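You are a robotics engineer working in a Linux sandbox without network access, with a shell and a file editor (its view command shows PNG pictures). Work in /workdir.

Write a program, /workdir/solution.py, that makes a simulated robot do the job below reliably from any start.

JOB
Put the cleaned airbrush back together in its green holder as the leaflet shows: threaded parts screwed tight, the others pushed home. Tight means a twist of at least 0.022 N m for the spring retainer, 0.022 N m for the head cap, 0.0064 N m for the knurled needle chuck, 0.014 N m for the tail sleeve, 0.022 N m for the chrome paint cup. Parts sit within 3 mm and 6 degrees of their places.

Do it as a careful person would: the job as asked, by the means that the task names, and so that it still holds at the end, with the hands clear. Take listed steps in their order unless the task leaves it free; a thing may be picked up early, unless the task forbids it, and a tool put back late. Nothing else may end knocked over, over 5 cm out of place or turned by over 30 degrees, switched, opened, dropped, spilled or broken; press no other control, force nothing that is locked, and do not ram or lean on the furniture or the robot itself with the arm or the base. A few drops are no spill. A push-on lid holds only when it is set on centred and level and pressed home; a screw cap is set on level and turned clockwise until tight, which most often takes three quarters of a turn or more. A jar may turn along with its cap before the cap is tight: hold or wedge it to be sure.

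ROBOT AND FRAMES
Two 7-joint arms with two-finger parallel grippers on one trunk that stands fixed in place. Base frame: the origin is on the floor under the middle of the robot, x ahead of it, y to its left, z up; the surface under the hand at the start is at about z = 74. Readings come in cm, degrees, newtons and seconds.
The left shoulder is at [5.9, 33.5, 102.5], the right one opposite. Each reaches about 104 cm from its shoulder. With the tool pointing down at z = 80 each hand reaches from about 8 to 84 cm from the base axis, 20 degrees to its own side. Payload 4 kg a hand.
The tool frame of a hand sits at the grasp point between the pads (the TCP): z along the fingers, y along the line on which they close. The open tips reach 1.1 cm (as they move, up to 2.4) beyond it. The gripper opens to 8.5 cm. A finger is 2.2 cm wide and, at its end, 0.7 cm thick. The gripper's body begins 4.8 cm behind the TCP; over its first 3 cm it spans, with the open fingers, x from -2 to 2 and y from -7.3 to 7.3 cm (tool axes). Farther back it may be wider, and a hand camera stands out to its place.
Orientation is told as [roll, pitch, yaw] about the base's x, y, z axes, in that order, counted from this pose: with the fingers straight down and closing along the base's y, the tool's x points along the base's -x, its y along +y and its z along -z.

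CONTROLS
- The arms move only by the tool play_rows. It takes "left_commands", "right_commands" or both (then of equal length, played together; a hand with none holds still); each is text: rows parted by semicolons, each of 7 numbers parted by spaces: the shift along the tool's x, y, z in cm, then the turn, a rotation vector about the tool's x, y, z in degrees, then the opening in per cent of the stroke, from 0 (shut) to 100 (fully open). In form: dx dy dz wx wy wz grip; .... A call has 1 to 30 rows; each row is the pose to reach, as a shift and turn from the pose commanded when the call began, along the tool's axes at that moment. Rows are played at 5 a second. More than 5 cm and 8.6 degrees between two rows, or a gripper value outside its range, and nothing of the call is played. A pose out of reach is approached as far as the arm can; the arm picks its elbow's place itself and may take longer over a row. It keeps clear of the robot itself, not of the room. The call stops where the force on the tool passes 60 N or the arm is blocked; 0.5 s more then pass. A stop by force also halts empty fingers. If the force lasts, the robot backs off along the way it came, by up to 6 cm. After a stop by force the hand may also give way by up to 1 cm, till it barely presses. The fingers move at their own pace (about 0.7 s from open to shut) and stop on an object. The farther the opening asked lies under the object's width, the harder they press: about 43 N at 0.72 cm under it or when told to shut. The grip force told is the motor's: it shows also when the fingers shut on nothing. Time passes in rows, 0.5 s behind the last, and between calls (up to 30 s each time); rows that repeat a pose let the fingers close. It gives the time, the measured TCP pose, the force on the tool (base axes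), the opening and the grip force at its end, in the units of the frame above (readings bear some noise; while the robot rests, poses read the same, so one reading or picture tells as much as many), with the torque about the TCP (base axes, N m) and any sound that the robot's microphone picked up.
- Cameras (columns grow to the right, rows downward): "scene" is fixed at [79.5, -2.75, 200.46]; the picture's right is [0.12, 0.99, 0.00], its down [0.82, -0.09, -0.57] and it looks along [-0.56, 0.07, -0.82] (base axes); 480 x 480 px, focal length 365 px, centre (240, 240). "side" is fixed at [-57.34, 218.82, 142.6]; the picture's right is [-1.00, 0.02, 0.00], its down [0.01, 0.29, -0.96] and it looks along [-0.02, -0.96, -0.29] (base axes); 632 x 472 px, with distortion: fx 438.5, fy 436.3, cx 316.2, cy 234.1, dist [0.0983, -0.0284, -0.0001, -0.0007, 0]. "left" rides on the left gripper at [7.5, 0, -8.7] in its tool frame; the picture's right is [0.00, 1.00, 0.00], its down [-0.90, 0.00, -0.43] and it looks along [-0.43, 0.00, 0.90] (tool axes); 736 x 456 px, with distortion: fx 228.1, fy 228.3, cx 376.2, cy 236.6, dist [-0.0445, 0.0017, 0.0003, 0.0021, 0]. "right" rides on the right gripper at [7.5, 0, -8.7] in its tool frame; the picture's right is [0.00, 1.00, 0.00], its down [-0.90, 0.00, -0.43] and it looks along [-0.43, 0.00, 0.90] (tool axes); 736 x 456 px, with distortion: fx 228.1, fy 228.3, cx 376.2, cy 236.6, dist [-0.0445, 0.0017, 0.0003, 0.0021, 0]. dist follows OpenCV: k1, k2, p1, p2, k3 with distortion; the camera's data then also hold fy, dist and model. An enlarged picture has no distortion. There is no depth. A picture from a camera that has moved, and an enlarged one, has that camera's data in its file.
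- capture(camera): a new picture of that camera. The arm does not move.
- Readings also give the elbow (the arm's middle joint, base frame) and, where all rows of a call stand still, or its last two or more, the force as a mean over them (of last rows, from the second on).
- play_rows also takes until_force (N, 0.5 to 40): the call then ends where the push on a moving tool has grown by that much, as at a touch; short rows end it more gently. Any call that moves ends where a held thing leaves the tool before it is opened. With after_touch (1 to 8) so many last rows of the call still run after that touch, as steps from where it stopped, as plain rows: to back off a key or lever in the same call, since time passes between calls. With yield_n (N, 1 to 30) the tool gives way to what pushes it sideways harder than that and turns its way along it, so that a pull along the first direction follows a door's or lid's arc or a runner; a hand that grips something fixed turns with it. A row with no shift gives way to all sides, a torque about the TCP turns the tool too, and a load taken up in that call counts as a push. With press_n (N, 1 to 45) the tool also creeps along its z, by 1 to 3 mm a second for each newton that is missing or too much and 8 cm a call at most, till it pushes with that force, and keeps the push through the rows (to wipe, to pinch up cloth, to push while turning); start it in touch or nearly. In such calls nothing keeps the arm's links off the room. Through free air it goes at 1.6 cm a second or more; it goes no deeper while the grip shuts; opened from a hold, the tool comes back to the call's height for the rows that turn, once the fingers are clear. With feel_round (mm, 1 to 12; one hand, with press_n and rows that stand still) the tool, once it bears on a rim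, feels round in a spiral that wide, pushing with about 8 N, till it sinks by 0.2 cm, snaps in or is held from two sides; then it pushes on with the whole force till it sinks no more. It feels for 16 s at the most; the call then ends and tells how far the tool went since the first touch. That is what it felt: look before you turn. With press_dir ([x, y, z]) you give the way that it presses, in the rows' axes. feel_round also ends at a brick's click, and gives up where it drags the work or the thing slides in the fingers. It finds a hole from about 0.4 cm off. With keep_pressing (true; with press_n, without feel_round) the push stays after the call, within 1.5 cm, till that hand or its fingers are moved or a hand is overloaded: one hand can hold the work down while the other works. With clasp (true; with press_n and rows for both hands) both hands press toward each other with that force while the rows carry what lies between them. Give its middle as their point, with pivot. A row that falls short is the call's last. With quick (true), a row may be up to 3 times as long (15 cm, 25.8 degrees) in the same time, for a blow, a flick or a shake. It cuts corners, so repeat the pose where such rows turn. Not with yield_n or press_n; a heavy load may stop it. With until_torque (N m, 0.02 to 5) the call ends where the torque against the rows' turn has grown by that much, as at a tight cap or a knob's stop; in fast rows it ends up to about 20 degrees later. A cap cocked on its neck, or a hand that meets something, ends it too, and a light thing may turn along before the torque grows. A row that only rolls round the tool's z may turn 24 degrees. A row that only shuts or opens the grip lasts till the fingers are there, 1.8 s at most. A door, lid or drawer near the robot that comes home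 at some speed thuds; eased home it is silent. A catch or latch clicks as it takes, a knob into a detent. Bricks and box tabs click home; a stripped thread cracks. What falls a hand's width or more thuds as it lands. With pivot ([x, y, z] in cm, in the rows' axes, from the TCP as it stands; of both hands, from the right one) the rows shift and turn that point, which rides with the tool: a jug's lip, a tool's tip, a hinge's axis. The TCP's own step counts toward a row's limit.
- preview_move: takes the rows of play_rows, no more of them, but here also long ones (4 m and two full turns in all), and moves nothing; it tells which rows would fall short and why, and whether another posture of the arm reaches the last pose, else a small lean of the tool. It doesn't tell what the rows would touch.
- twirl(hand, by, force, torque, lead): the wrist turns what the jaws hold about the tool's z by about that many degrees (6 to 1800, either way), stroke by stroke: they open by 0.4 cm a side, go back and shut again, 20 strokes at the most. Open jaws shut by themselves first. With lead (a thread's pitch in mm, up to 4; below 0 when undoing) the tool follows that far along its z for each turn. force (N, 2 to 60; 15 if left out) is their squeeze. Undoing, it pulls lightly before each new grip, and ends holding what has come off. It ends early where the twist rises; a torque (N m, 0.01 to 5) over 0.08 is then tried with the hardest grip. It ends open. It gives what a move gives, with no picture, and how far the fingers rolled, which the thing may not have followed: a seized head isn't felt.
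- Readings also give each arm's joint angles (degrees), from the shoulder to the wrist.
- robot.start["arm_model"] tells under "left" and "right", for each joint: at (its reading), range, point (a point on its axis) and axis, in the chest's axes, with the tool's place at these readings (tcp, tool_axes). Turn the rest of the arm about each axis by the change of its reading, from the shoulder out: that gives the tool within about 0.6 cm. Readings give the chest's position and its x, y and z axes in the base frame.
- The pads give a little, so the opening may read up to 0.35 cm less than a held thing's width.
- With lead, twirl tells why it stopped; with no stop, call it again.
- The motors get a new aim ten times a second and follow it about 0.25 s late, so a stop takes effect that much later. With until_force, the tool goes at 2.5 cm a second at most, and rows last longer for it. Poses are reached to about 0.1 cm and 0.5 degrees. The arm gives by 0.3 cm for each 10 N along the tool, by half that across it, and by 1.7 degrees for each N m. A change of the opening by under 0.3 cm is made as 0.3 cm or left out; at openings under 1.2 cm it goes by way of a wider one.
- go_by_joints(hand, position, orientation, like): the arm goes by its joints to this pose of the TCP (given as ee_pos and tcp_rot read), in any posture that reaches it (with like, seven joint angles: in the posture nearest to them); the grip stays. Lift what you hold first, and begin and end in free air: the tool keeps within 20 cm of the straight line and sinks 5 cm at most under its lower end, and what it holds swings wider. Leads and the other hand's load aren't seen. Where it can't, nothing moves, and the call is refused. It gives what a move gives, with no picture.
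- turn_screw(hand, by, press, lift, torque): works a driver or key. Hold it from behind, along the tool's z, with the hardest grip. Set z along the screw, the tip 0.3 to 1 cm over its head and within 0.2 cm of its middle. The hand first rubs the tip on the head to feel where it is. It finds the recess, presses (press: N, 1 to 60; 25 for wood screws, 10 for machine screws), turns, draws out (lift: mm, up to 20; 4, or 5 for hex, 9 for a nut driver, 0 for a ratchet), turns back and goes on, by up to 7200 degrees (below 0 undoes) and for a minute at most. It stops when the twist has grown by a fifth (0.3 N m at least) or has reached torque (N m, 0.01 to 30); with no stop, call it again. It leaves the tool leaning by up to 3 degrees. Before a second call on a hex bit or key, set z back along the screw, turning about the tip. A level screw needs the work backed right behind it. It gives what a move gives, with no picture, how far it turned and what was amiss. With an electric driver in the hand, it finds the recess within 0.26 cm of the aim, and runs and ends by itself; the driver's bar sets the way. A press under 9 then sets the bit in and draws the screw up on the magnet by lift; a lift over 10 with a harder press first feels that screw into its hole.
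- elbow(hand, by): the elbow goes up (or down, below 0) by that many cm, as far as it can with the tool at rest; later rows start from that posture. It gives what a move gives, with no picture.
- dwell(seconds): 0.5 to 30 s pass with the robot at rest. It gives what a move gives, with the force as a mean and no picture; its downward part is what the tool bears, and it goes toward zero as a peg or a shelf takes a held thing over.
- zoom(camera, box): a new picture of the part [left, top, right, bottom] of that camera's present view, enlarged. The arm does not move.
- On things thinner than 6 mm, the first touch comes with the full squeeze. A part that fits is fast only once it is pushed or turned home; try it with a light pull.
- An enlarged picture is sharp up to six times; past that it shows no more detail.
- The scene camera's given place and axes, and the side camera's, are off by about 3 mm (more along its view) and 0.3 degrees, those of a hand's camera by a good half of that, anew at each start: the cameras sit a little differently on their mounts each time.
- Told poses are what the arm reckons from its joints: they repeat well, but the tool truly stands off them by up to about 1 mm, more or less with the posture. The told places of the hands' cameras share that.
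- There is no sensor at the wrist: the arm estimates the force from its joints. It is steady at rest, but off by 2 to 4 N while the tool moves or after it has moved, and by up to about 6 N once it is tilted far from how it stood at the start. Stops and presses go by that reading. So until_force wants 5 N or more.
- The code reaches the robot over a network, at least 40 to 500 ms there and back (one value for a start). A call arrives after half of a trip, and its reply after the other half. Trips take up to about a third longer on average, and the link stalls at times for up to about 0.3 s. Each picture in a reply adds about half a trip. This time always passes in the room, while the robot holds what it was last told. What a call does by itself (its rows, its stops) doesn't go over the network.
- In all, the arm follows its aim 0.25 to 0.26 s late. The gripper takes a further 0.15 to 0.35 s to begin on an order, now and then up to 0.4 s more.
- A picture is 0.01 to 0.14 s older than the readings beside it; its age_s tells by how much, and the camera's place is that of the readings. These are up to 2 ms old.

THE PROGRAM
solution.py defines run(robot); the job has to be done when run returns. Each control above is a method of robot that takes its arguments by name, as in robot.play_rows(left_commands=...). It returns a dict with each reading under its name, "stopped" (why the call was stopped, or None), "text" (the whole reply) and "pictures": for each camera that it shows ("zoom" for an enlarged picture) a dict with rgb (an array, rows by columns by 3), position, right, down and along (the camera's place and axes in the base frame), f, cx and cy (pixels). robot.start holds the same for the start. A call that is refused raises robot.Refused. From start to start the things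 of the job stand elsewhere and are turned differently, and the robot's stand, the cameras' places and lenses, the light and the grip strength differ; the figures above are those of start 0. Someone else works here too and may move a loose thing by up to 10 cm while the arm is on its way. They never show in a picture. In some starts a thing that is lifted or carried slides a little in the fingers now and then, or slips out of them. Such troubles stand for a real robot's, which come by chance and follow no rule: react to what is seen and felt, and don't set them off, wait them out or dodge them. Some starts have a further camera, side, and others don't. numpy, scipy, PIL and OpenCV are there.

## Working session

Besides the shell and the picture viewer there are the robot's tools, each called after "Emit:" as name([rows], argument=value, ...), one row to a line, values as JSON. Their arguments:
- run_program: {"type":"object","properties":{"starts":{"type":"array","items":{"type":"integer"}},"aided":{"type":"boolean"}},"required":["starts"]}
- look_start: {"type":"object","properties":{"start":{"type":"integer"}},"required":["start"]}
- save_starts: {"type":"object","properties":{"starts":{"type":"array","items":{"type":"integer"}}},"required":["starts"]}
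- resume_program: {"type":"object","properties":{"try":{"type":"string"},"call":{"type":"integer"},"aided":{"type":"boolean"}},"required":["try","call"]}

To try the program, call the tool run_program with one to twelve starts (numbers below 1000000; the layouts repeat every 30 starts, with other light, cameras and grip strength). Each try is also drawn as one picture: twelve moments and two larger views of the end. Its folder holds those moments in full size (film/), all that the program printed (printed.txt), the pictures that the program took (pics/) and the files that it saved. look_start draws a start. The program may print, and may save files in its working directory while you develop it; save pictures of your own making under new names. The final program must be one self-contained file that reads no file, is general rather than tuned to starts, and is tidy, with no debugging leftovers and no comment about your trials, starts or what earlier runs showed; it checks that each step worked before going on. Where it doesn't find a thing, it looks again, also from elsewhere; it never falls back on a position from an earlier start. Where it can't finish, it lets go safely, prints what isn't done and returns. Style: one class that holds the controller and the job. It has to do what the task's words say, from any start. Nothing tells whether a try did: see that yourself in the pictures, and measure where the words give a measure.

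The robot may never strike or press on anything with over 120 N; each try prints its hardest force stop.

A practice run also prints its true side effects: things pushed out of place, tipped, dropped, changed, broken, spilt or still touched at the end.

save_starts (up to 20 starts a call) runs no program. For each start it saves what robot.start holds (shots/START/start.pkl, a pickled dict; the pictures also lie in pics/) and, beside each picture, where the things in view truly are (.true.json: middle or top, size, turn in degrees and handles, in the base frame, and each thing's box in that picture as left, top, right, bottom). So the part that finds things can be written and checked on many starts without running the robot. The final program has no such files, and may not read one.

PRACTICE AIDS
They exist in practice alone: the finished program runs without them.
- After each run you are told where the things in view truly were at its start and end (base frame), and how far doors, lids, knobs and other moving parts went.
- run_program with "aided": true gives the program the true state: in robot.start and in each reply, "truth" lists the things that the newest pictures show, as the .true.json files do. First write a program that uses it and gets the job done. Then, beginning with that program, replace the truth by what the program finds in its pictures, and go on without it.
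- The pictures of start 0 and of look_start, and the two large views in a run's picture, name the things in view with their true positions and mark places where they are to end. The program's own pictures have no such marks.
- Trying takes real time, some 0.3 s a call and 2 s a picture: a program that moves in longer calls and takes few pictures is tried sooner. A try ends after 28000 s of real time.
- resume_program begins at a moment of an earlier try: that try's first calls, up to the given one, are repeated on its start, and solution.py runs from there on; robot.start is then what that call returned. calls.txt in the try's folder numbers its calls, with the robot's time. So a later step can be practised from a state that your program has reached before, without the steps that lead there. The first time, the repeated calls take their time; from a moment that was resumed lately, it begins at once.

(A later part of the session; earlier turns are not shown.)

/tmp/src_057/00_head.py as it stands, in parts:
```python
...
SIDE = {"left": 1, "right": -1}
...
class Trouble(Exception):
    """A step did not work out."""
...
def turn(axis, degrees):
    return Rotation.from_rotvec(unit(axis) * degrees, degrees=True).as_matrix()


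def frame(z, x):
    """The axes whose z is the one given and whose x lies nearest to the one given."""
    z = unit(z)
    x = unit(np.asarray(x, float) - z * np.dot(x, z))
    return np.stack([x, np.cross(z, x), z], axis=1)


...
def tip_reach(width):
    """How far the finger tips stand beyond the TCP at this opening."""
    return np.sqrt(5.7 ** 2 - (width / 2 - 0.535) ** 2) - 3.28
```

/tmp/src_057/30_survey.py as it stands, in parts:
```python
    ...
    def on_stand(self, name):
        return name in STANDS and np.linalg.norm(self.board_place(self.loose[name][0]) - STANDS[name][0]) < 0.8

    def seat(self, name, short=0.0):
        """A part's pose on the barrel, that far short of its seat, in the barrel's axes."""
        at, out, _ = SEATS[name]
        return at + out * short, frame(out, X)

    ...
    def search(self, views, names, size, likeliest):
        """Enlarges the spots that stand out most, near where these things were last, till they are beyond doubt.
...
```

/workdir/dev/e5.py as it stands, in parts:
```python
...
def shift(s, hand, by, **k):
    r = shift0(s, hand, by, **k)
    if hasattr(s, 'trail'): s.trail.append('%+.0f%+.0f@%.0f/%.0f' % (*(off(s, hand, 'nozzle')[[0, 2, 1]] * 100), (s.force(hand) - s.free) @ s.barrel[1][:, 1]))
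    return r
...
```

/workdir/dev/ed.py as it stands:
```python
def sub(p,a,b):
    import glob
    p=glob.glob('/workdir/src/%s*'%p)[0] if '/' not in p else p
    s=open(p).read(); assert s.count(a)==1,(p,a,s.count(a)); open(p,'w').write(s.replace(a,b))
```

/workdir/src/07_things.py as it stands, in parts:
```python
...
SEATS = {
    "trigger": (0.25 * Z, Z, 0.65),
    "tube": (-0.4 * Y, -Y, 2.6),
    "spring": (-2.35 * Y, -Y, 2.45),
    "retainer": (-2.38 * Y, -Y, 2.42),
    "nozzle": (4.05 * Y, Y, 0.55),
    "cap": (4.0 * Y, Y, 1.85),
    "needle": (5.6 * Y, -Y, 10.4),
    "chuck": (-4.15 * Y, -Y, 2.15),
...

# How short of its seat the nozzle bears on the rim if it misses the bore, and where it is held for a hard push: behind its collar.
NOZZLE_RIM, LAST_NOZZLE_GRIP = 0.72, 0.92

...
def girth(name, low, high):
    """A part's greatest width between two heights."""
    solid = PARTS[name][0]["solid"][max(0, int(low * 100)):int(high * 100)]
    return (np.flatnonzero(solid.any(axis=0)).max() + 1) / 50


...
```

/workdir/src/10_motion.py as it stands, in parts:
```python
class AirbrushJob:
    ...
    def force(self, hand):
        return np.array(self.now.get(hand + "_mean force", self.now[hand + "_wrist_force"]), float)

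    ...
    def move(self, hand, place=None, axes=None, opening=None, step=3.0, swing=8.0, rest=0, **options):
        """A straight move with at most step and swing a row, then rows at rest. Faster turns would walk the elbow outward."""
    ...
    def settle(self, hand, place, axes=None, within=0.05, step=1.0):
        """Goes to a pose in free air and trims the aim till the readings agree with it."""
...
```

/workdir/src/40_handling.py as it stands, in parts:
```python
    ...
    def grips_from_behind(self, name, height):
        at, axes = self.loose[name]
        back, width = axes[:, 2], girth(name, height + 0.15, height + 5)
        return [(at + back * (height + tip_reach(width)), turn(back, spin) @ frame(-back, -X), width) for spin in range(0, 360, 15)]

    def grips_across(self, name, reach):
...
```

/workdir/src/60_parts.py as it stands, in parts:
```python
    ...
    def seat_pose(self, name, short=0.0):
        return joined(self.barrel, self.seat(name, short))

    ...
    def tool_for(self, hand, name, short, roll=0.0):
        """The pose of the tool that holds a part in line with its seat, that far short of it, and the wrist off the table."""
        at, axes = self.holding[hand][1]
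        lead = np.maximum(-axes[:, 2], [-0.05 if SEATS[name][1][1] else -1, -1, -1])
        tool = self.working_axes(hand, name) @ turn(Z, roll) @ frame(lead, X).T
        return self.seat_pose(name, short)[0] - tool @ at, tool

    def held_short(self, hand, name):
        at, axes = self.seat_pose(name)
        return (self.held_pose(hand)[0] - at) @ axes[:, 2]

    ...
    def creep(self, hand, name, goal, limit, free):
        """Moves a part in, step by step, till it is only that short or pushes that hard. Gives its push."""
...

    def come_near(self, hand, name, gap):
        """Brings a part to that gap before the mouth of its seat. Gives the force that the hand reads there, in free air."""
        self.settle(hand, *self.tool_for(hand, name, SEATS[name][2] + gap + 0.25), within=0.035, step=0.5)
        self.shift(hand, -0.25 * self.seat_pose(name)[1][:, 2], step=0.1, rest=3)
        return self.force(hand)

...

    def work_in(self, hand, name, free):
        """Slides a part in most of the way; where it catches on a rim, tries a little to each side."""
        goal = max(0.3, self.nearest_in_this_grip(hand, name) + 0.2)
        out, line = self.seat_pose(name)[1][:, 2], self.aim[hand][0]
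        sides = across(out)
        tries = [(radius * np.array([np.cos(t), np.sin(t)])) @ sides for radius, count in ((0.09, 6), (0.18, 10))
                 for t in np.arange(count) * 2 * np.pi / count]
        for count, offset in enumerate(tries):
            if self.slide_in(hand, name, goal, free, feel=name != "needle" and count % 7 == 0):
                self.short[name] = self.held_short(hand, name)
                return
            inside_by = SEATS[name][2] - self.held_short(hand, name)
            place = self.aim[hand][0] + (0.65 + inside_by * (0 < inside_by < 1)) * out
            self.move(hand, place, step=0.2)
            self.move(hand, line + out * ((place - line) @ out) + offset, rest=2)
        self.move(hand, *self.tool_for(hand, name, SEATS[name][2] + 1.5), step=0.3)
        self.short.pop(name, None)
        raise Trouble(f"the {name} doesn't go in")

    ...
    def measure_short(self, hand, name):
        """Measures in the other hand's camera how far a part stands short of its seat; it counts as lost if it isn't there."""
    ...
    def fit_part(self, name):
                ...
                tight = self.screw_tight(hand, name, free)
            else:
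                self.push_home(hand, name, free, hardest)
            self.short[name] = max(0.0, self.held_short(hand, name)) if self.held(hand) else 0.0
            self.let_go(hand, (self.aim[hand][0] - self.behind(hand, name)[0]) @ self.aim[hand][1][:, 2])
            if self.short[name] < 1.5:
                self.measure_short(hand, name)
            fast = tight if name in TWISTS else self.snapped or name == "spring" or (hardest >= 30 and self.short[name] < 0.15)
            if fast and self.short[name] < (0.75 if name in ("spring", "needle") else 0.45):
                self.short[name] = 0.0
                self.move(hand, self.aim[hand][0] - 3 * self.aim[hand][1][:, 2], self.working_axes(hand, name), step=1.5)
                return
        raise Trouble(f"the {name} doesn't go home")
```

```bash
cd /workdir; cp -r src /tmp/src_058; cat dev/ed.py; cat > /tmp/ed1.py <<'E'
exec(open('dev/ed.py').read())
import re
p='src/60_parts.py'; s=open(p).read()
a=s.index('    def come_near('); b=s.index('    def work_in(')
s=s[:a]+'''    def come_near(self, hand, name, gap, roll=0.0):
        """Brings a part to that gap before the mouth of its seat. Gives the force that the hand reads there, in free air."""
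        self.settle(hand, *self.tool_for(hand, name, SEATS[name][2] + gap + 0.25, roll), within=0.035, step=0.5)
        self.shift(hand, -0.25 * self.seat_pose(name)[1][:, 2], step=0.1, rest=3)
        return self.force(hand)

    def enter(self, hand, name):
        """Brings a part into its seat. Gives the force read in free air."""
        if name == "nozzle":
            return self.turn_in(hand, name)
        free = self.come_near(hand, name, 0.3)
        self.work_in(hand, name, free)
        return free

    def turn_in(self, hand, name):
        """Offers a part that fits its bore only at some turns at one roll after another, and looks whether it is in."""
        for feel in (False, True):
            for roll in (0, 22, -22, 45):
                free = self.come_near(hand, name, 0.45, roll * SIDE[hand])
                self.creep(hand, name, 0.3, 5, free)
                if feel and self.held_short(hand, name) > SEATS[name][2]:
                    self.move(hand, rest=3, press_n=8, feel_round=2)
                self.short[name] = self.held_short(hand, name)
                self.measure_short(hand, name)
                if self.short[name] < SEATS[name][2] + 0.05:
                    return free
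                del self.short[name]
                self.shift(hand, 0.6 * self.seat_pose(name)[1][:, 2], step=0.2)
        raise Trouble(f"the {name} doesn't go in")

'''+s[b:]
open(p,'w').write(s)
sub('07_','''# How short of its seat the nozzle bears on the rim if it misses the bore, and where it is held for a hard push: behind its collar.
NOZZLE_RIM, LAST_NOZZLE_GRIP = 0.72, 0.92''','''# For a hard push the nozzle is held behind its collar.
LAST_NOZZLE_GRIP = 0.92''')
sub('07_','"needle": (5.6 * Y, -Y, 10.4)','"needle": (5.27 * Y, -Y, 10.07)')
sub('60_','''(0.75 if name in ("spring", "needle") else 0.45)''','''(0.75 if name == "spring" else 0.45)''')
sub('40_','''        back, width = axes[:, 2], girth(name, height + 0.15, height + 5)
        return [(at + back * (height + tip_reach(width)), turn(back, spin) @ frame(-back, -X), width) for spin in range(0, 360, 15)]''','''        back, width = axes[:, 2], girth(name, height + 0.15, height + 5)
        spins = range(0, 360, 90 if name == "nozzle" and self.on_stand(name) else 15)
        return [(at + back * (height + tip_reach(width)), turn(back, spin) @ frame(-back, -self.board[1][:, 0]), width) for spin in spins]''')
E
python3 /tmp/ed1.py; cat src/30_survey.py
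```

```text
def sub(p,a,b):
    import glob
    p=glob.glob('/workdir/src/%s*'%p)[0] if '/' not in p else p
    s=open(p).read(); assert s.count(a)==1,(p,a,s.count(a)); open(p,'w').write(s.replace(a,b))

    # ----------------------------------------------------------- finding things

    def on_board(self, u, v, height=0.0):
        origin, axes = self.board
        return origin + np.stack(np.broadcast_arrays(u, v, height), axis=-1) @ axes.T

    def board_place(self, point):
        origin, axes = self.board
        return (point - origin) @ axes

    def ground(self, points):
        """The height of what lies under these points: the holder's foot, the board or the table."""
        height = np.where(np.all(np.abs(self.board_place(points)[..., :2]) < BOARD_SIZE / 2, axis=-1), BOARD_TOP, TABLE_TOP)
        if "holder" not in self.loose:
            return height
        at, axes = self.loose["holder"]
        return np.where(np.all(np.abs((points - at) @ axes)[..., :2] < FOOT_SIZE[:2] / 2, axis=-1), BOARD_TOP + FOOT_SIZE[2], height)

    def flattened(self, view, points):
        """The colours that a view shows at a grid of points; black where it shows none."""
        return cv2.remap(view["rgb"], self.project(view, points).astype(np.float32), None, cv2.INTER_LINEAR).astype(np.float32)

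    def find_mat(self, views):
        """The board's rough pose, from the blue mat on it."""
        xs, ys = np.meshgrid(np.arange(15, 85, 0.25), np.arange(-65, 65, 0.25))
        points = np.stack([xs, ys, np.full_like(xs, BOARD_TOP)], axis=-1)
        plans = [self.flattened(view, points) for view in views]
        blue = np.any([plan[..., 2] - plan[..., 0] > 0.05 * plan.sum(axis=-1) + 6 for plan in plans], axis=0)
        patches, count = ndimage.label(ndimage.binary_opening(blue, iterations=3))
        if not count:
            return None
        mat = points[patches == np.bincount(patches.ravel())[1:].argmax() + 1]
        middle, size, angle = cv2.minAreaRect(mat[:, :2].astype(np.float32))
        if np.abs(sorted(size) - MAT_SIZE[:2]).max() > 2.5:
            return None
        axes = turn(Z, (angle + 90 * (size[0] > size[1]) + 90) % 180 - 90)
        return np.r_[middle, BOARD_TOP] - axes @ MAT_MIDDLE, axes

    def find_board(self):
        for ahead in (36, 48, 28):
            for hand in HANDS:
                self.travel(hand, [ahead, 24 * SIDE[hand], 104], TOOL_DOWN)
            self.board = self.find_mat([self.look(hand) for hand in HANDS])
            if self.board:
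                break
        else:
            raise Trouble("the board is not to be seen")
        self.loose = {name: (self.on_board(*STANDS[name][0]), UPRIGHT) for name in STANDS}

    def calibrate_cameras(self):
        for hand in HANDS:
            for u, v in ((-9, 15), (-12, 19), (-7, 22)):
                self.travel(hand, self.on_board(u, v * SIDE[hand], 21), TOOL_DOWN)
                if self.calibrate(hand):
                    break
            else:
                raise Trouble(f"the {hand} camera doesn't show its fingers clearly")

    def step_aside(self, hand, aside=40):
        place = self.on_board(0, aside * SIDE[hand], 31)
        if np.linalg.norm(self.aim[hand][0] - place) > 1:
            self.release_barrel(hand)
            self.reach(hand, place, TOOL_DOWN)

    def overview(self, aside):
        """A picture of each half of the board, from which the board's own pose is renewed."""
        for hand in sorted(HANDS, key=lambda hand: SIDE[hand] * self.board_place(self.aim[hand][0])[1]):
            self.step_aside(hand, aside)
        views = [self.look(hand, self.on_board(-5, (aside - 2) * SIDE[hand]), 2.0) for hand in HANDS]
        model = FIXTURES + [block(MAT_MIDDLE, MAT_SIZE)]
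        at, axes, score = self.fit([dict(view, hiding=[]) for view in views], model, *self.board, [2 * X, 2 * Y], [2 * Z])
        if score > 0.25:
            for name in self.loose:
                if self.on_stand(name):
                    self.loose[name] = at + axes @ STANDS[name][0], UPRIGHT
            self.board = at, axes
        if "holder" in self.loose:
            at, axes, score = self.fit(views, self.model("holder"), *self.loose["holder"], [1.5 * X, 1.5 * Y], [8 * Z])
            if score > 0.3:
                self.loose["holder"] = at, axes
        if self.table_edge is None:
            edge = np.r_[self.on_board(-20, 0)[:2], TABLE_TOP]
            self.table_edge = self.fit(views, [block((0, 0, 0), (0.002, 70, 0.002))], edge, UPRIGHT, [3.5 * X])[0][0]
        return views

    def give_up_place(self, name, trouble):
        """Forgets where a thing was taken to be, and ends the step."""
        self.refuted.append((name, skin(placed(MODELS[name], *self.loose.pop(name))).mean(axis=0)))
        raise Trouble(trouble)

    def on_stand(self, name):
        return name in STANDS and np.linalg.norm(self.board_place(self.loose[name][0]) - STANDS[name][0]) < 0.8

    def seat(self, name, short=0.0):
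        """A part's pose on the barrel, that far short of its seat, in the barrel's axes."""
        at, out, _ = SEATS[name]
        return at + out * short, frame(out, X)

    def airbrush(self, without=None):
        """The barrel with the parts that are on it."""
        return BARREL + [piece for name, short in self.short.items() if name != without
                         for piece in placed(PARTS[name], *self.seat(name, short))]

    def model(self, name):
        if name == "holder" and self.barrel:
            return HOLDER + placed(self.airbrush(), BARREL_HEIGHT * Z)
        return MODELS[name]

    def scenery(self, without=None):
        """The pieces of everything whose place is known, as things that hide others."""
        pieces = placed(FIXTURES, *self.board, False)
        for name, pose in self.loose.items():
            if name != without:
                pieces += placed(self.model(name), *pose, False)
        return pieces

    def among(self, views, point, pieces):
        """The views, with those of the pieces that stand near a point hiding what is behind them."""
        near = [dict(piece, drawn=False) for piece in pieces if np.linalg.norm(piece["at"] - point) < 11]
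        return [dict(view, hiding=view["hiding"] + near) for view in views]

    def without_borders(self, views):
        """The views, with the straight borders of the table, the board, the mat and the holder's foot left out of account."""
        lines = [(np.array([[self.table_edge, y, TABLE_TOP] for y in (-60, 60)]), 0.4)]
        plates = [(self.board, MAT_MIDDLE, MAT_SIZE[:2], 0.4), (self.board, 0, BOARD_SIZE, 0.4)]
        if "holder" in self.loose:
            plates += [(self.loose["holder"], level * FOOT_SIZE * Z, FOOT_SIZE[:2], 0.7) for level in (0, 1)]
        for (at, axes), middle, size, width in plates:
            corners = at + (middle + size / 2 * [(1, 1), (1, -1), (-1, -1), (-1, 1), (1, 1)] @ np.eye(2, 3)) @ axes.T
            lines += [(corners[k:k + 2], width) for k in range(4)]
        marked = []
        for view in views:
            known = []
            for line, width in lines:
                points = dotted(*line, 0.5)[0]
                depths = (points - view["place"]) @ view["axes"][:, 2]
                if np.sum(depths > 5) > 1:
                    known.append((self.project(view, points[depths > 5]), width * view["focal"][0] / np.median(depths[depths > 5])))
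            marked.append({**view, "edges": {}, "known lines": known})
        return marked

    def unexplained(self, view):
        """The view, with all that known things show in it left out of account. Things may lie on the holder's foot."""
        covered = np.zeros(view["rgb"].shape[:2], np.uint8)
        for piece in self.scenery():
            if not np.array_equal(piece.get("half"), FOOT_SIZE / 2):
                cv2.fillPoly(covered, [cv2.convexHull(np.round(self.project(view, skin([piece], 0.15))).astype(np.int32))], 1)
        return dict(self.without_borders([view])[0], covered=cv2.dilate(covered, np.ones((9, 9))) > 0)

    def odd_spots(self, view, size):
        """Places where sharp edges that no known thing explains crowd together over about this size, with how plainly they do."""
        rows, columns = np.indices(view["rgb"].shape[:2])
        rays = np.dstack([(np.dstack([columns, rows]) - view["centre"]) / view["focal"], np.ones(rows.shape)]) @ view["axes"].T
        points = view["place"] + rays * (BOARD_TOP - view["place"][2]) / rays[..., 2:]
        places = self.board_place(points)[..., :2]
        about = (points[..., 0] > self.table_edge) & (places[..., 0] < LEAFLET_FOOT - 1) & (np.abs(places[..., 1]) < 42)
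        about &= np.any(np.abs(places - LABEL_MIDDLE) > LABEL_SIZE / 2, axis=-1)
        sharp = np.clip(np.linalg.norm(self.slopes(view, 1.0), axis=(0, 3)) / 8 - 1, 0, 1)
        edges = self.edge_map(self.unexplained(view), 1.0) * (sharp * about)[..., None]
        crowd = cv2.GaussianBlur(np.dstack([np.linalg.norm(edges, axis=2), edges]), (0, 0), 2.5 + 2.2 * size)
        strength = crowd[..., 0] - 0.7 * np.linalg.norm(crowd[..., 1:], axis=2)
        peaks = (strength == ndimage.maximum_filter(strength, int(12 * size) + 7)) & (strength > 0.01)
        return [(strength[k], points[k]) for k in map(tuple, np.argwhere(peaks))]

    def resting_poses(self, name, spot, eye):
        """The ways in which a thing may lie so that it shows at this spot, in groups that look alike."""
        if name == "holder":
            groups = [[turn(Z, yaw + half) for yaw in range(0, 180, 6)] for half in (0, 180)]
        elif name == "barrel":
            groups = [[turn(Z, yaw) @ turn(Y, side) for yaw in range(0, 360, 8)] for side in (90, -90)]
        else:
            step = min(16, 72 / length_of(name))
            groups = [[turn(Z, yaw) @ turn(Y, tilt) for yaw in np.arange(0, 360, step / (np.sin(np.radians(tilt)) + 0.01))]
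                      for tilt in RESTING_TILTS[name]]
        outside = skin(MODELS[name])

        def resting(axes, ground):
            points = outside @ axes.T
            middle = (points.min(axis=0) + points.max(axis=0)) / 2 if name != "holder" else 1.6 * Z
            height = ground + middle[2] - points[:, 2].min()
            return spot + (eye - spot) * (height - spot[2]) / (eye - spot)[2] - middle, axes

        grounds = np.unique(self.ground(spot + lattice(0.8 * np.eye(2, 3), (1, 1))))
        return [[resting(axes, ground) for axes in group] for group in groups for ground in grounds]

    def may_rest(self, name, at, axes):
        """Whether a thing may rest at this pose: on something, and not within another thing."""
        points = at + skin(MODELS[name]) @ axes.T
        heights = points[:, 2] - self.ground(points)
        sunk = np.any([inside(piece, points) for piece in self.scenery()], axis=0) | (heights < -0.2)
        return sunk.mean() < 0.25 and heights.min() < 0.5

    def shown_share(self, view, model):
        """How much of a model a view shows past the things that hide it."""
        return len(self.drawing(view, model, 6)[0]) / max(1, len(self.drawing(dict(view, hiding=[]), model, 6)[0]))

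    def recognise(self, names, spot, hand, eye):
        """Enlarges a spot in both hands' cameras. Gives what these things might be there: names, poses and scores."""
        big = names[0] in ("holder", "barrel", "needle")
        views = [self.look(h, spot + Z, 4 if big else 6) for h in (hand, OTHER[hand])]
        near, far = map(self.unexplained, self.among(views, spot, self.scenery()))
        options = []
        for name in names:
            reach = 4.0 if name == "holder" else 1.6 + np.ptp(skin(MODELS[name]), axis=0).max() / 3
            turns = [8 * Z] if big else [10 * X, 10 * Y, 10 * Z]
            for guesses in self.resting_poses(name, spot, eye):
                at, axes, score = self.fit([near], self.model(name), *guesses[0], [reach * X, reach * Y], turns, guesses)
                if score > 0.8 * CLEAR[name] and self.may_rest(name, at, axes):
                    check = self.fit([far], self.model(name), at, axes, [0.5 * X, Y])[2]
                    shares = np.array([self.shown_share(view, placed(self.model(name), at, axes)) for view in (near, far)]) * [2, 1]
                    options.append((name, (at, axes), shares @ [score, check] / max(shares.sum(), 2.2)))
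        return options

    def back_on_stand(self, name):
        """The part as it would stand on its stand, with how well both hands' cameras show it there."""
        at = self.on_board(*STANDS[name][0])
        views = self.among([self.look(hand, at + Z * length_of(name) / 2) for hand in HANDS], at, self.scenery())
        return name, (at, UPRIGHT), np.mean([self.fit([view], PARTS[name], at, UPRIGHT, [0.4 * X, 0.4 * Y])[2] for view in views])

    def search(self, views, names, size, likeliest):
        """Enlarges the spots that stand out most, near where these things were last, till they are beyond doubt.

        Notes the likeliest pose of each. A place where a thing was looked for in vain counts for less.
        """
        def note(options):
            for name, pose, score in sorted(options, key=lambda option: -option[2])[:1]:
                middle = skin(placed(MODELS[name], *pose)).mean(axis=0)
                score *= 0.8 ** sum(other == name and np.linalg.norm(middle - place) < 3 for other, place in self.refuted)
                if score > likeliest[name][0]:
                    likeliest[name] = score, pose
                if score > CLEAR[name] + 0.12:
                    self.loose[name] = pose

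        def promise(spot):
            away = min(np.linalg.norm((spot[1] - self.last_seen.get(name, spot[1]))[:2]) for name in wanted)
            return spot[0] / (1 + away ** 2 / 200)

        for name in names:
            if name in STANDS and np.linalg.norm((self.board_place(self.last_seen[name]) - STANDS[name][0])[:2]) < 5:
                note([self.back_on_stand(name)])
        tried = []
        while (wanted := [name for name in names if name not in self.loose]) and len(tried) < 7:
            spots = [(*spot, view["hand"], view["place"]) for view in views for spot in self.odd_spots(view, size)
                     if all(np.linalg.norm(spot[1] - other) > 1.5 for other in tried)]
            if not spots:
                break
            _, spot, hand, eye = max(spots, key=promise)
            tried.append(spot)
            note(self.recognise(wanted, spot, hand, eye))

    def find(self, *names):
        """Looks all over the board for things whose place isn't known, from elsewhere too if need be."""
        likeliest = {name: (0, None) for name in names}
        for aside, margin in ((17, 0.03), (25, 0.0), (9, -0.1)):
            views = self.overview(aside)
            for kind, size in SEARCH_ORDER:
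                wanted = [name for name in kind if name in names and name not in self.loose]
                self.search(views, wanted, size, likeliest)
                self.loose.update({name: likeliest[name][1] for name in wanted if likeliest[name][0] > CLEAR[name] + margin})
            if all(name in self.loose for name in names):
                return
        raise Trouble("not to be found: " + ", ".join(name for name in names if name not in self.loose))
```

```bash
cd /workdir; for s in 4 9; do echo "== $s"; grep -nE "TROUBLE" runs/057_start$s/log.txt | cut -c1-150 | head -14; done; grep -E "holder" runs/057_start4/log.txt | awk -F'#' '$2+0>480' | grep -E -- "->|TROUBLE" | head -8 | cut -c1-170;  grep -E "holder" runs/057_start9/log.txt | grep -E -- "-> (holder|none)|TROUBLE" | tail -n +2| head -8 | cut -c1-170
```

```text
== 4
188:    #296 TROUBLE the tube hung askew in the fingers ['line_up']
384:    #576 TROUBLE the nozzle has left the fingers ['approach_seat', 'move', 'play', 'check_hold']
417:          #617 TROUBLE the nozzle is not where it was ['locate', 'give_up_place']
478:          #686 TROUBLE the nozzle is not where it was ['locate', 'give_up_place']
550:            #777 TROUBLE the nozzle is not where it was ['locate', 'give_up_place']
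561:        #788 TROUBLE the holder is not where it was ['locate', 'give_up_place']
622:      #880 TROUBLE the fingers meet 0.00 cm on the barrel, not 1.30 ['squeeze']
641:      #897 TROUBLE the fingers meet 0.00 cm on the barrel, not 1.30 ['squeeze']
675:      #953 TROUBLE the fingers meet 0.00 cm on the barrel, not 1.30 ['squeeze']
701:      #991 TROUBLE the holder is not where it was ['locate', 'give_up_place']
751:      #1046 TROUBLE the holder is not where it was ['locate', 'give_up_place']
792:    #1093 TROUBLE not to be found: holder ['find']
832:    #1149 TROUBLE not to be found: holder ['find']
868:    #1189 TROUBLE not to be found: holder ['find']
== 9
399:    #538 TROUBLE the nozzle isn't on the barrel ['measure_short']
456:        #599 TROUBLE no hand can move the nozzle ['put_elsewhere', 'carry', 'give_up_place']
505:    #653 TROUBLE not to be found: nozzle ['find']
563:          #716 TROUBLE the nozzle is not where it was ['locate', 'give_up_place']
622:    #791 TROUBLE the cap isn't on the barrel ['measure_short']
814:      #1094 TROUBLE the fingers meet 0.00 cm on the needle, not 0.14 ['squeeze']
841:      #1138 TROUBLE the needle had to be moved first ['pick_up']
860:          #1169 TROUBLE the fingers meet 0.00 cm on the needle, not 0.14 ['squeeze']
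863:        #1169 TROUBLE the fingers meet 0.00 cm on the needle, not 0.14 ['grasp', 'give_up_place']
880:        #1177 TROUBLE no hand can move the needle ['put_elsewhere', 'carry', 'give_up_place']
905:      #1202 TROUBLE the holder is not where it was ['locate', 'give_up_place']
937:      #1239 TROUBLE the holder is not where it was ['locate', 'give_up_place']
958:    #1266 TROUBLE not to be found: holder ['find']
1000:    #1324 TROUBLE not to be found: holder ['find']
        #788 TROUBLE the holder is not where it was ['locate', 'give_up_place']
      #799 -> holder s0.38 [31.29  1.97 78.54] t0.0 h78.4 true [31.1, 2.7, 78.5] y-102 t0
      #801 -> holder s0.43 [31.23  2.54 78.54] t0.0 h78.4 true [31.1, 2.7, 78.5] y-102 t0
      #803 -> holder s0.43 [31.13  2.74 78.54] t0.0 h78.4 true [31.1, 2.7, 78.5] y-102 t0
      #815 -> holder s0.46 [31.21  2.47 78.54] t0.0 h78.6 true [31.1, 2.7, 78.5] y-102 t0
      #817 -> holder s0.47 [31.13  2.66 78.54] t0.0 h78.4 true [31.1, 2.7, 78.5] y-102 t0
      #991 TROUBLE the holder is not where it was ['locate', 'give_up_place']
      #998 -> holder s0.41 [30.63  2.3  78.54] t0.0 h86.2 true [30.4, 2.4, 78.5] y-94 t0
      #1202 TROUBLE the holder is not where it was ['locate', 'give_up_place']
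      #1209 -> holder s0.33 [39.83  7.12 78.54] t0.0 h267.2 true [39.6, 7.2, 78.4] y-93 t3
      #1213 -> holder s0.37 [39.46  7.03 77.64] t0.0 h87.4 true [39.6, 7.2, 78.4] y-93 t3
      #1219 -> holder s0.34 [39.76  7.12 78.54] t0.0 h266.8 true [39.6, 7.2, 78.4] y-93 t3
      #1221 -> holder s0.40 [39.5   7.12 78.54] t0.0 h87.5 true [39.6, 7.2, 78.4] y-93 t3
      #1223 -> holder s0.40 [39.52  7.12 78.54] t0.0 h87.2 true [39.6, 7.2, 78.4] y-93 t3
      #1231 -> holder s0.38 [39.63  7.43 77.64] t0.0 h87.6 true [39.6, 7.2, 78.4] y-93 t3
      #1239 TROUBLE the holder is not where it was ['locate', 'give_up_place']
```

```bash
cd /workdir; sed -n '378,565p' runs/057_start4/log.txt | grep -vE "== state|recognise|F \[|locate (nozzle|holder)$|fit[0-9]+ (back_on|odd)" | cut -c1-165 | awk 'NR<=95'
```

```text
  #568 line_up left nozzle
    #570 REFUSED go_by_joints it found no way there; nothing moved {'hand': 'left', 'position': [31.542532720250904, 14.962974378087413, 93.0], 'orientation': [-85.3
    #572 REFUSED go_by_joints it found no way there; nothing moved {'hand': 'left', 'position': [31.542532720250904, 14.962974378087413, 93.0], 'orientation': [-85.3
    #576 >> stopped in row 4 (left hand): the held thing left the tool; the commanded pose is now the measured one
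    #576 TROUBLE the nozzle has left the fingers ['approach_seat', 'move', 'play', 'check_hold']
#576 recover
#583 set_up
  #583 find nozzle
      #592 -> nozzle s0.47 [31.3  11.28 75.34] t85.8 h85.4 true [31.2, 11.2, 75.2] y-5 t90
      #594 -> none at [33.76 -2.88 74.9 ] true [31.2, 11.2, 75.2] y-5 t90
      #596 -> none at [30.36 -0.18 74.9 ] true [31.2, 11.2, 75.2] y-5 t90
      #598 -> none at [30.64 -1.69 74.9 ] true [31.2, 11.2, 75.2] y-5 t90
      #600 -> none at [34.67  7.31 74.9 ] true [31.2, 11.2, 75.2] y-5 t90
      #602 -> none at [28.46 -3.38 74.9 ] true [31.2, 11.2, 75.2] y-5 t90
      #604 -> none at [32.36  3.11 74.9 ] true [31.2, 11.2, 75.2] y-5 t90
  #604 move_holder
#604 fit_part nozzle
  #604 take nozzle
    #604 pick_up nozzle
      #605 grasp right nozzle
          #613 fit93 locate s0.66 by [ 0.04 -0.07 -0.1 ] [-2.8  0.3 -0.5] 2.3s
          #613 -> [31.35 11.22 75.2 ] t88.7 h84.9 true [31.2, 11.2, 75.2] y-5 t90
          #617 fit94 locate s-0.00 by [0.33 0.27 0.  ] [0. 0. 0.] 0.1s
          #617 TROUBLE the nozzle is not where it was ['locate', 'give_up_place']
#617 recover
#619 set_up
  #619 find nozzle
      #625 -> nozzle s0.48 [31.27 11.25 75.34] t87.2 h85.3 true [31.2, 11.2, 75.2] y-5 t90
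      #627 -> nozzle s0.30 [27.14 -3.36 74.35] t123.0 h121.8 true [31.2, 11.2, 75.2] y-5 t90
      #629 -> none at [30.46 -0.43 74.9 ] true [31.2, 11.2, 75.2] y-5 t90
      #631 -> none at [33.85 -2.85 74.9 ] true [31.2, 11.2, 75.2] y-5 t90
      #633 -> none at [33.67  5.37 74.9 ] true [31.2, 11.2, 75.2] y-5 t90
      #635 -> none at [34.64  7.25 74.9 ] true [31.2, 11.2, 75.2] y-5 t90
      #637 -> none at [32.33  3.04 74.9 ] true [31.2, 11.2, 75.2] y-5 t90
      #643 -> nozzle s0.50 [31.31 11.24 75.34] t89.0 h85.2 true [31.2, 11.2, 75.2] y-5 t90
      #645 -> none at [34.61  7.18 74.9 ] true [31.2, 11.2, 75.2] y-5 t90
      #647 -> nozzle s0.32 [27.12 -3.49 74.44] t111.0 h113.7 true [31.2, 11.2, 75.2] y-5 t90
      #649 -> none at [30.53 -0.44 74.9 ] true [31.2, 11.2, 75.2] y-5 t90
      #651 -> none at [33.79 -3.14 74.9 ] true [31.2, 11.2, 75.2] y-5 t90
      #653 -> none at [33.71  5.05 74.9 ] true [31.2, 11.2, 75.2] y-5 t90
      #655 -> none at [28.46  8.26 74.9 ] true [31.2, 11.2, 75.2] y-5 t90
      #661 -> nozzle s0.54 [31.27 11.29 75.25] t87.2 h85.4 true [31.2, 11.2, 75.2] y-5 t90
      #663 -> none at [30.62 -2.14 74.9 ] true [31.2, 11.2, 75.2] y-5 t90
      #665 -> none at [47.98 18.92 74.9 ] true [31.2, 11.2, 75.2] y-5 t90
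      #667 -> none at [28.5  -3.42 74.9 ] true [31.2, 11.2, 75.2] y-5 t90
      #669 -> none at [30.35 -0.2  74.9 ] true [31.2, 11.2, 75.2] y-5 t90
      #671 -> none at [32.3   2.28 74.9 ] true [31.2, 11.2, 75.2] y-5 t90
      #673 -> none at [31.6   5.28 74.9 ] true [31.2, 11.2, 75.2] y-5 t90
  #673 move_holder
#673 fit_part nozzle
  #673 take nozzle
    #673 pick_up nozzle
      #674 grasp right nozzle
          #682 fit95 locate s0.66 by [ 0.08 -0.05 -0.07] [-1.2  0.1 -0.4] 2.8s
          #682 -> [31.36 11.24 75.16] t88.5 h85.0 true [31.2, 11.2, 75.2] y-5 t90
          #686 fit96 locate s-0.00 by [0.32 0.27 0.  ] [0. 0. 0.] 0.1s
          #686 TROUBLE the nozzle is not where it was ['locate', 'give_up_place']
#686 recover
#688 set_up
  #688 find nozzle
      #694 -> nozzle s0.48 [31.27 11.26 75.34] t88.6 h85.1 true [31.2, 11.2, 75.2] y-5 t90
      #696 -> none at [28.12 -3.12 74.9 ] true [31.2, 11.2, 75.2] y-5 t90
      #698 -> none at [30.34 -0.14 74.9 ] true [31.2, 11.2, 75.2] y-5 t90
      #700 -> none at [33.8  -2.92 74.9 ] true [31.2, 11.2, 75.2] y-5 t90
      #702 -> none at [30.68 -1.71 74.9 ] true [31.2, 11.2, 75.2] y-5 t90
      #704 -> none at [33.63  5.44 74.9 ] true [31.2, 11.2, 75.2] y-5 t90
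      #706 -> none at [34.69  7.32 74.9 ] true [31.2, 11.2, 75.2] y-5 t90
      #712 -> nozzle s0.50 [31.28 11.23 75.34] t88.7 h85.4 true [31.2, 11.2, 75.2] y-5 t90
      #714 -> none at [34.64  7.18 74.9 ] true [31.2, 11.2, 75.2] y-5 t90
      #716 -> nozzle s0.35 [27.06 -3.39 74.44] t81.3 h99.5 true [31.2, 11.2, 75.2] y-5 t90
      #718 -> none at [33.74 -2.88 74.9 ] true [31.2, 11.2, 75.2] y-5 t90
      #720 -> none at [30.61 -1.27 74.9 ] true [31.2, 11.2, 75.2] y-5 t90
      #722 -> none at [33.66  5.05 74.9 ] true [31.2, 11.2, 75.2] y-5 t90
      #724 -> none at [28.46  8.26 74.9 ] true [31.2, 11.2, 75.2] y-5 t90
      #730 -> nozzle s0.54 [31.26 11.31 75.25] t84.9 h84.8 true [31.2, 11.2, 75.2] y-5 t90
      #732 -> none at [47.94 18.91 74.9 ] true [31.2, 11.2, 75.2] y-5 t90
      #734 -> none at [28.44 -3.45 74.9 ] true [31.2, 11.2, 75.2] y-5 t90
      #736 -> none at [33.9  -3.51 74.9 ] true [31.2, 11.2, 75.2] y-5 t90
      #738 -> none at [30.29 -0.15 74.9 ] true [31.2, 11.2, 75.2] y-5 t90
      #740 -> none at [34.68  7.41 74.9 ] true [31.2, 11.2, 75.2] y-5 t90
      #742 -> none at [31.6   5.26 74.9 ] true [31.2, 11.2, 75.2] y-5 t90
  #742 move_holder
#742 fit_part nozzle
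  #742 take nozzle
    #742 pick_up nozzle
      #742 put_elsewhere nozzle
        #742 move_holder
          #743 grasp left holder
              #751 fit97 locate s0.60 by [-0.08  0.07  0.1 ] [-0.  -0.  -0.3] 5.7s
              #751 -> [30.38  2.6  78.58] t0.0 h85.5 true [30.4, 2.5, 78.5] y-95 t0
              #755 fit98 locate s0.50 by [-0.02 -0.04  0.  ] [0. 0. 0.] 1.0s
              #755 -> [30.37  2.56 78.58] t0.0 h85.5 true [30.4, 2.5, 78.5] y-95 t0
            #759 squeeze left holder 2.0
          #760 put_down left 0.26688750983646514
        #768 grasp left nozzle
```

```bash
cd /workdir; awk '/#768 grasp left nozzle/{f=1} f' runs/057_start4/log.txt | grep -vE "== state|recognise|locate (nozzle|holder)$|fit[0-9]+ (back_on|odd)|-> none" | cut -c1-175 | head -56; grep -n "heard\|stopped" runs/057_start4/log.txt | awk -F'#' '$2+0>560 && $2+0<900' | cut -c1-200
```

```text
        #768 grasp left nozzle
            #777 fit99 locate s0.21 by [ 0.48 -0.75 -0.28] [-4.5  0.3 -7.2] 2.7s
            #777 TROUBLE the nozzle is not where it was ['locate', 'give_up_place']
            #777  l [27.92, -2.94, 79.21] F [-7.   6.4  2.2] w 3.0 2 [-0.2, 25.1, 9.8] [ 62.  47.  28.  99. 136. -65. -19.]
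            #777  r [42.24, -46.35, 105.9] F [ 0.9 -1.1  1.3] w 1.55 0 [-0.2, 0.0, 0.0] [ 35.  22.  79.  93. 158. -82.  46.]
#777 recover
#779 GAVE UP nozzle
#779 set_up
  #779 move_holder
    #780 grasp right holder
        #788 fit100 locate s0.10 by [0.09 0.33 0.  ] [0.  0.  3.1] 5.9s
        #788 TROUBLE the holder is not where it was ['locate', 'give_up_place']
        #788  l [41.99, 33.65, 105.89] F [-0.6 -0.4 -2.3] w 2.96 0 [-0.1, 0.1, 0.3] [ 63.  26.  94.  98. 154. -85.  34.]
        #788  r [49.22, -5.96, 88.69] F [-0.8 -1.5 -1.3] w 3.07 0 [0.1, -0.1, 85.9] [ 60.  43.  50.  88. 145. -66.  82.]
#788 recover
#789 set_up
  #789 find holder
      #799 -> holder s0.38 [31.29  1.97 78.54] t0.0 h78.4 true [31.1, 2.7, 78.5] y-102 t0
      #801 -> holder s0.43 [31.23  2.54 78.54] t0.0 h78.4 true [31.1, 2.7, 78.5] y-102 t0
      #803 -> holder s0.43 [31.13  2.74 78.54] t0.0 h78.4 true [31.1, 2.7, 78.5] y-102 t0
      #815 -> holder s0.46 [31.21  2.47 78.54] t0.0 h78.6 true [31.1, 2.7, 78.5] y-102 t0
      #817 -> holder s0.47 [31.13  2.66 78.54] t0.0 h78.4 true [31.1, 2.7, 78.5] y-102 t0
  #817 move_holder
    #818 grasp left holder
        #826 fit101 locate s0.48 by [-0.11  0.16  0.07] [ 0.   0.  -0.1] 5.6s
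        #826 -> [31.02  2.82 78.61] t0.0 h78.4 true [31.1, 2.7, 78.5] y-102 t0
        #830 fit102 locate s0.33 by [-0.01 -0.04  0.  ] [0. 0. 0.] 1.1s
        #830 -> [31.01  2.78 78.61] t0.0 h78.4 true [31.1, 2.7, 78.5] y-102 t0
      #836 squeeze left holder 2.0
        #837 -> l [31.08, 3.09, 81.22] F [ 0.1  0.4 -1.4] w 1.85 43 [0.1, -0.1, -101.3] [ 74.  34.  35. 117. 149. -38.  82.]
    #837 put_down left 7.7965748193856825
#845 fit_part cap
  #845 take cap
    #845 pick_up cap
      #845 grasp left cap
        #854 locate cap
          #854 fit103 locate s0.70 by [-0.09  0.09  0.1 ] [0. 0. 0.] 0.4s
          #854 -> [44.03  5.15 77.35] t0.0 h0.0 true [44.1, 5.1, 77.2] y-90 t0
        #858 locate cap
          #858 fit104 locate s0.63 by [-0.01  0.01 -0.  ] [0. 0. 0.] 0.1s
          #858 -> [44.02  5.15 77.35] t0.0 h0.0 true [44.1, 5.1, 77.2] y-90 t0
        #859 squeeze left cap 1.32
          #860 -> l [44.03, 5.12, 79.09] F [ 1.3  1.5 -0.2] w 1.29 44 [0.1, 0.0, -60.0] [ 66.  49.  49. 102. 134. -52.  63.]
  #863 steady_barrel right
      #871 fit105 locate s0.46 by [ 0.18 -0.12 -0.1 ] [-0.  0.  0.] 5.4s
      #871 -> [30.6   2.44 78.44] t0.0 h86.2 true [30.4, 2.4, 78.5] y-94 t0
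      #875 fit106 locate s0.37 by [-0.04 -0.04 -0.  ] [0. 0. 0.] 0.9s
      #875 -> [30.56  2.4  78.44] t0.0 h86.2 true [30.4, 2.4, 78.5] y-94 t0
    #878 squeeze right barrel 1.3
      #880 TROUBLE the fingers meet 0.00 cm on the barrel, not 1.30 ['squeeze']
      #880  l [42.05, 27.56, 105.9] F [-1.3 -0.3 -0.1] w 1.29 44 [-0.1, 0.0, 0.2] [ 71.  25.  91.  97. 155. -84.  22.]
      #880  r [30.57, 2.93, 83.79] F [-1.5  0.7  0.7] w 2.41 0 [0.0, 0.1, -93.8] [  83.   37.   40.  107.  149.  -48. -120.]
#880 recover
#882 set_up
  #882 move_holder
#882 fit_part cap
383:    #576 >> stopped in row 4 (left hand): the held thing left the tool; the commanded pose is now the measured one
```

```bash
cd /workdir; grep -E "TROUBLE.*(left the fingers|hung askew)" runs/0[45]*_start*/log.txt | sed -E 's/runs.//; s/.log.txt: */ /' | cut -c1-150; ls -d runs/05[0-8]_start* | sed -E 's/runs.//' | tr '\n' ' ' | sed 's/_start/\//g'
```

```text
054_start3 #490 TROUBLE the lid has left the fingers ['reach', 'travel', 'hop', 'check_hold']
054_start4 #586 TROUBLE the lid has left the fingers ['travel', 'travel', 'hop', 'check_hold']
054_start5 #176 TROUBLE the tube has left the fingers ['travel', 'travel', 'hop', 'check_hold']
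054_start5 #309 TROUBLE the spring has left the fingers ['travel', 'travel', 'hop', 'check_hold']
055_start1 #386 TROUBLE the tube has left the fingers ['reach', 'move', 'play', 'check_hold']
055_start12 #78 TROUBLE the cup has left the fingers ['shift', 'move', 'play', 'check_hold']
055_start3 #254 TROUBLE the nozzle has left the fingers ['enter_map', 'move', 'play', 'check_hold']
055_start5 #115 TROUBLE the barrel has left the fingers ['reach', 'travel', 'hop', 'check_hold']
055_start7 #218 TROUBLE the nozzle has left the fingers ['enter_map', 'move', 'play', 'check_hold']
056_start1 #544 TROUBLE the chuck has left the fingers ['travel', 'travel', 'hop', 'check_hold']
056_start13 #265 TROUBLE the tube has left the fingers ['rise', 'move', 'play', 'check_hold']
056_start4 #387 TROUBLE the lid has left the fingers ['reach', 'move', 'play', 'check_hold']
057_start0 #336 TROUBLE the tube hung askew in the fingers ['line_up']
057_start2 #238 TROUBLE the tube hung askew in the fingers ['line_up']
057_start3 #283 TROUBLE the tube has left the fingers ['slide_in', 'move', 'play', 'check_hold']
057_start4 #296 TROUBLE the tube hung askew in the fingers ['line_up']
057_start4 #576 TROUBLE the nozzle has left the fingers ['approach_seat', 'move', 'play', 'check_hold']
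057_start8 #289 TROUBLE the tube hung askew in the fingers ['line_up']
058_start10 #556 TROUBLE the nozzle hung askew in the fingers ['line_up']
050/7 051/0 051/3 051/4 051/7 052/7 053/1 053/12 053/18 053/7 054/0 054/1 054/10 054/12 054/13 054/16 054/18 054/3 054/4 054/5 055/0 055/1 055/10 055/12 055/13 055/16 055/18 055/2 055/3 055/4 055/5 055/7 056/0 056/1 056/10 056/12 056/13 056/16 056/18 056/2 056/3 056/4 056/5 056/7 057/0 057/11 057/14 057/15 057/17 057/19 057/2 057/3 057/4 057/6 057/8 057/9 058/0 058/10 058/14 058/15 058/17 058/2 058/3 058/4 058/6 058/7 058/8 058/9 
```

```bash
cd /workdir; cat > /tmp/sl.py <<'E'
import re,glob
for f in sorted(glob.glob('runs/05[4-8]_start*/log.txt')):
    L=open(f).read().split('\n')
    for i,l in enumerate(L):
        m=re.search(r'#(\d+) TROUBLE the (\w+) has left the fingers',l)
        if not m: continue
        print(f.split('/')[1],m[1],m[2],'|',' '.join(re.findall(r' [lr] \[[^]]*\]',L[i+1]+L[i+2])), end=' | ')
        ev=[];tr=None
        for k in L[i+3:]:
            q=re.search(r'-> (%s s\S+|none).*(true .*)'%m[2],k)
            if q and not tr: tr=q[2]; ev.append(tr)
            q=re.search(r'#(\d+) TROUBLE ([^[]*)',k)
            if q: ev.append(q[1]+' '+q[2][:34])
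            q=re.search(r'#(\d+) (GAVE UP.*|enter \w+ %s|SystemError|== state end)'%m[2],k)
            if q: ev.append(q[1]+' '+q[2]); break
        print('; '.join(ev)[:330])
E
python3 /tmp/sl.py
```

```text
054_start3 490 lid |  l [40.28, 8.31, 98.35]  r [42.03, -31.52, 105.91] | true [41.4, 11.4, 75.8] y-111 t0; 558 a camera doesn't show the airbrush; 589 the lid is not where it was ; 591 == state end
054_start4 586 lid |  l [42.13, 34.09, 105.93]  r [41.19, -14.52, 101.22] | true [44.2, -4.8, 75.8] y168 t0; 650 enter left lid
054_start5 176 tube |  l [40.28, 3.06, 83.78]  r [39.4, -11.08, 86.97] | true [39.7, -7.9, 75.2] y176 t93; 189 no hand can move the tube ; 193 no hand can move the tube ; 199 no hand can move the tube ; 246 a camera doesn't show the airbrush; 279 a camera doesn't show the airbrush; 309 the spring has left the fingers ; 330 no hand can move the spring ; 371 a camera doesn't show the airbrush; 404 a ca
054_start5 309 spring |  l [40.32, 2.62, 83.68]  r [39.57, -10.82, 87.26] | true [38.9, -8.8, 75.3] y68 t91; 330 no hand can move the spring ; 371 a camera doesn't show the airbrush; 404 a camera doesn't show the airbrush; 442 a camera doesn't show the airbrush; 515 a camera doesn't show the airbrush; 595 the fingers meet 0.00 cm on the ne; 625 the needle is not where it was ; 650 the needle is not wher
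055_start1 386 tube |  l [28.7, 12.91, 83.85]  r [27.47, -1.09, 84.11] | true [28.7, 2.5, 75.2] y175 t93; 467 stopped in row 2 (right hand): the; 483 the holder is not where it was ; 498 == state end
055_start12 78 cup |  l [38.9, -17.52, 84.91]  r [52.05, -46.43, 105.88] | true [38.4, -17.0, 76.6] y-35 t0; 182 not to be found: cup ; 282 not to be found: cup ; 282 == state end
055_start3 254 nozzle |  l [31.03, 25.22, 81.88]  r [30.34, 17.74, 83.96] | true [30.6, 22.6, 82.0] y-6 t94; 273 no hand can move the nozzle ; 287 no hand can move the nozzle ; 394 the seat of the cap doesn't show ; 473 the right hand can't reach its aim; 475 == state end
055_start5 115 barrel |  l [51.93, 17.52, 105.87]  r [47.12, -4.82, 89.88] | true [52.2, -0.4, 75.5] y-158 t89; 148 no hand can move the barrel ; 194 no hand can move the barrel ; 196 == state end
055_start7 218 nozzle |  l [31.29, 5.15, 81.91]  r [30.91, -2.14, 83.95] | true [31.0, 2.7, 81.7] y-10 t110; 267 no hand can move the nozzle ; 327 not to be found: nozzle ; 534 the cap isn't on the barrel ; 590 the cap is not where it was ; 603 the cap is not where it was ; 641 the cup had to be moved first ; 735 == state end
056_start1 544 chuck |  l [28.71, 13.19, 83.95]  r [37.08, -12.0, 93.37] | true [31.4, -2.2, 75.3] y136 t90; 558 no hand can move the chuck ; 568 no hand can move the chuck ; 568 == state end
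056_start13 265 tube |  l [40.6, 44.34, 105.88]  r [38.97, -7.26, 90.9] | true [39.1, -7.2, 77.1] y8 t0; 284 no hand can move the tube ; 298 no hand can move the tube ; 363 the fingers meet 0.00 cm on the ne; 378 no hand can move the needle ; 386 no hand can move the needle ; 514 the chuck isn't on the barrel ; 528 no hand can move the chuck ; 544 no hand can move the chuck ; 544 == state end
056_start4 387 lid |  l [47.18, -5.67, 93.49]  r [42.42, -46.42, 105.94] | 389 == state end
057_start3 283 tube |  l [30.2, 18.0, 83.91]  r [29.59, 9.02, 82.34] | true [29.5, 11.1, 76.2] y-156 t62; 359 the tube is not where it was ; 415 no hand can move the tube ; 478 the tube is not where it was ; 480 GAVE UP tube
057_start4 576 nozzle |  l [31.29, 11.97, 82.02]  r [30.58, 3.03, 83.86] | true [31.2, 11.2, 75.2] y-5 t90; 617 the nozzle is not where it was ; 686 the nozzle is not where it was ; 777 the nozzle is not where it was ; 779 GAVE UP nozzle
```

```bash
cd /workdir; cat dev/t_feas2.py | cut -c1-260; cat dev/e4.py | cut -c1-220; cat dev/mk.sh
```

```text
exec(open('/workdir/dev/off.py').read())
import collections
rng = np.random.default_rng(int(sys.argv[2]) if len(sys.argv) > 2 else 0)
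def state(run, n):
    J.__dict__.update(pickle.load(open(f'runs/{run}/state_{n}.pkl','rb')))
    J.pose = lambda h: J.aim[h]
state('054_start3', 339); J.steadying = None; J.loose.pop('cup'); J.loose.pop('lid')
B0 = J.board; L0 = dict(J.loose)
for name in sys.argv[1].split(','):
  for tilt in RESTING_TILTS[name]:
    res = collections.Counter(); t0 = time.time(); H = []
    for k in range(8):
        d = np.array([rng.uniform(-2, 15), rng.uniform(-19, 0), 0]); J.board = B0[0] + d, B0[1]; J.loose = {n: (p + d, a) for n, (p, a) in L0.items() if n != name}
        spot = [(-12, 2.4), (-13.4, 5.2), (-10, 5), (-11.3, 13), (-9, 9), (-10.6, 16.2), (-6.5, 6), (-14.5, 8)][k]
        axes = turn(Z, rng.uniform(0, 360)) @ turn(Y, tilt); a, x = J.moved_to(name, (0, axes), spot); J.loose[name] = a + (J.ground(J.on_board(*spot)) - BOARD_TOP) * Z, x
        out = SEATS[name][1]; hands = HANDS if out[2] else ["left" if out[1] > 0 else "right"]
        class Got(Exception): pass
        def got(hand, name_, grip, grips): raise Got(hand, grip)
        J.grasp = got; J.make_way = J.step_aside = lambda *a: None; J.p = lambda *a: None; J.checkpoint = lambda *a: None; J.say = lambda *a: None
        moved = []; pe = AirbrushJob.put_elsewhere
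        J.put_elsewhere = lambda n, s: (moved.append(1), pe(J, n, s))
        try: AirbrushJob.pick_up(J, name, hands)
        except Got as g:
            res['moved' if moved else 'ok'] += 1; H.append('mo'[not moved]); hand, grip = g.args
            if False:
                held = within(grip[:2], J.loose[name]); H.append('%.2f%s' % (J.passing_height(name, held, grip[2]), '+-'[int(held[1][0, 2] < 0)]))
        except Trouble as t: res[str(t)[:7]] += 1; H.append('X')
    print(name, tilt, dict(res), H, '%.1fs' % ((time.time() - t0) / 8), flush=True)
LIMIT = 8400; ATTEMPTS = 4
def run(robot):
    j = Dev(robot); j.restore()
    try:
        if not j.board: j.attempt(j.get_ready)
        j.attempt(j.set_up)
        for name in SEATS:
            if name in j.done: continue
            try: j.attempt(j.set_up, lambda: j.fit_part(name)); j.done.append(name)
            except Trouble:
                j.p('GAVE UP', name)
                if name not in j.short: j.loose[name] = j.on_board(10, 70), UPRIGHT
        j.recover(False)
    except BaseException as e:
        j.p(repr(e) if isinstance(e, SystemError) else traceback.format_exc()); print(repr(e)[:80])
    print('not done', [n for n in SEATS if n not in j.done]); j.checkpoint('end')
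#!/bin/bash
# usage: mk.sh main.py [state.pkl]
cd /workdir; cat src/[0-8]*.py dev/consts.py dev/dbg.py "$1" > solution.py
if [ -n "$2" ]; then python3 -c "
import zlib,base64,sys;print('SAVED = %r' % base64.b64encode(zlib.compress(open('$2','rb').read())).decode())" >> solution.py; fi
python3 -m py_compile solution.py; python3 -m pyflakes solution.py 2>/dev/null | head
```

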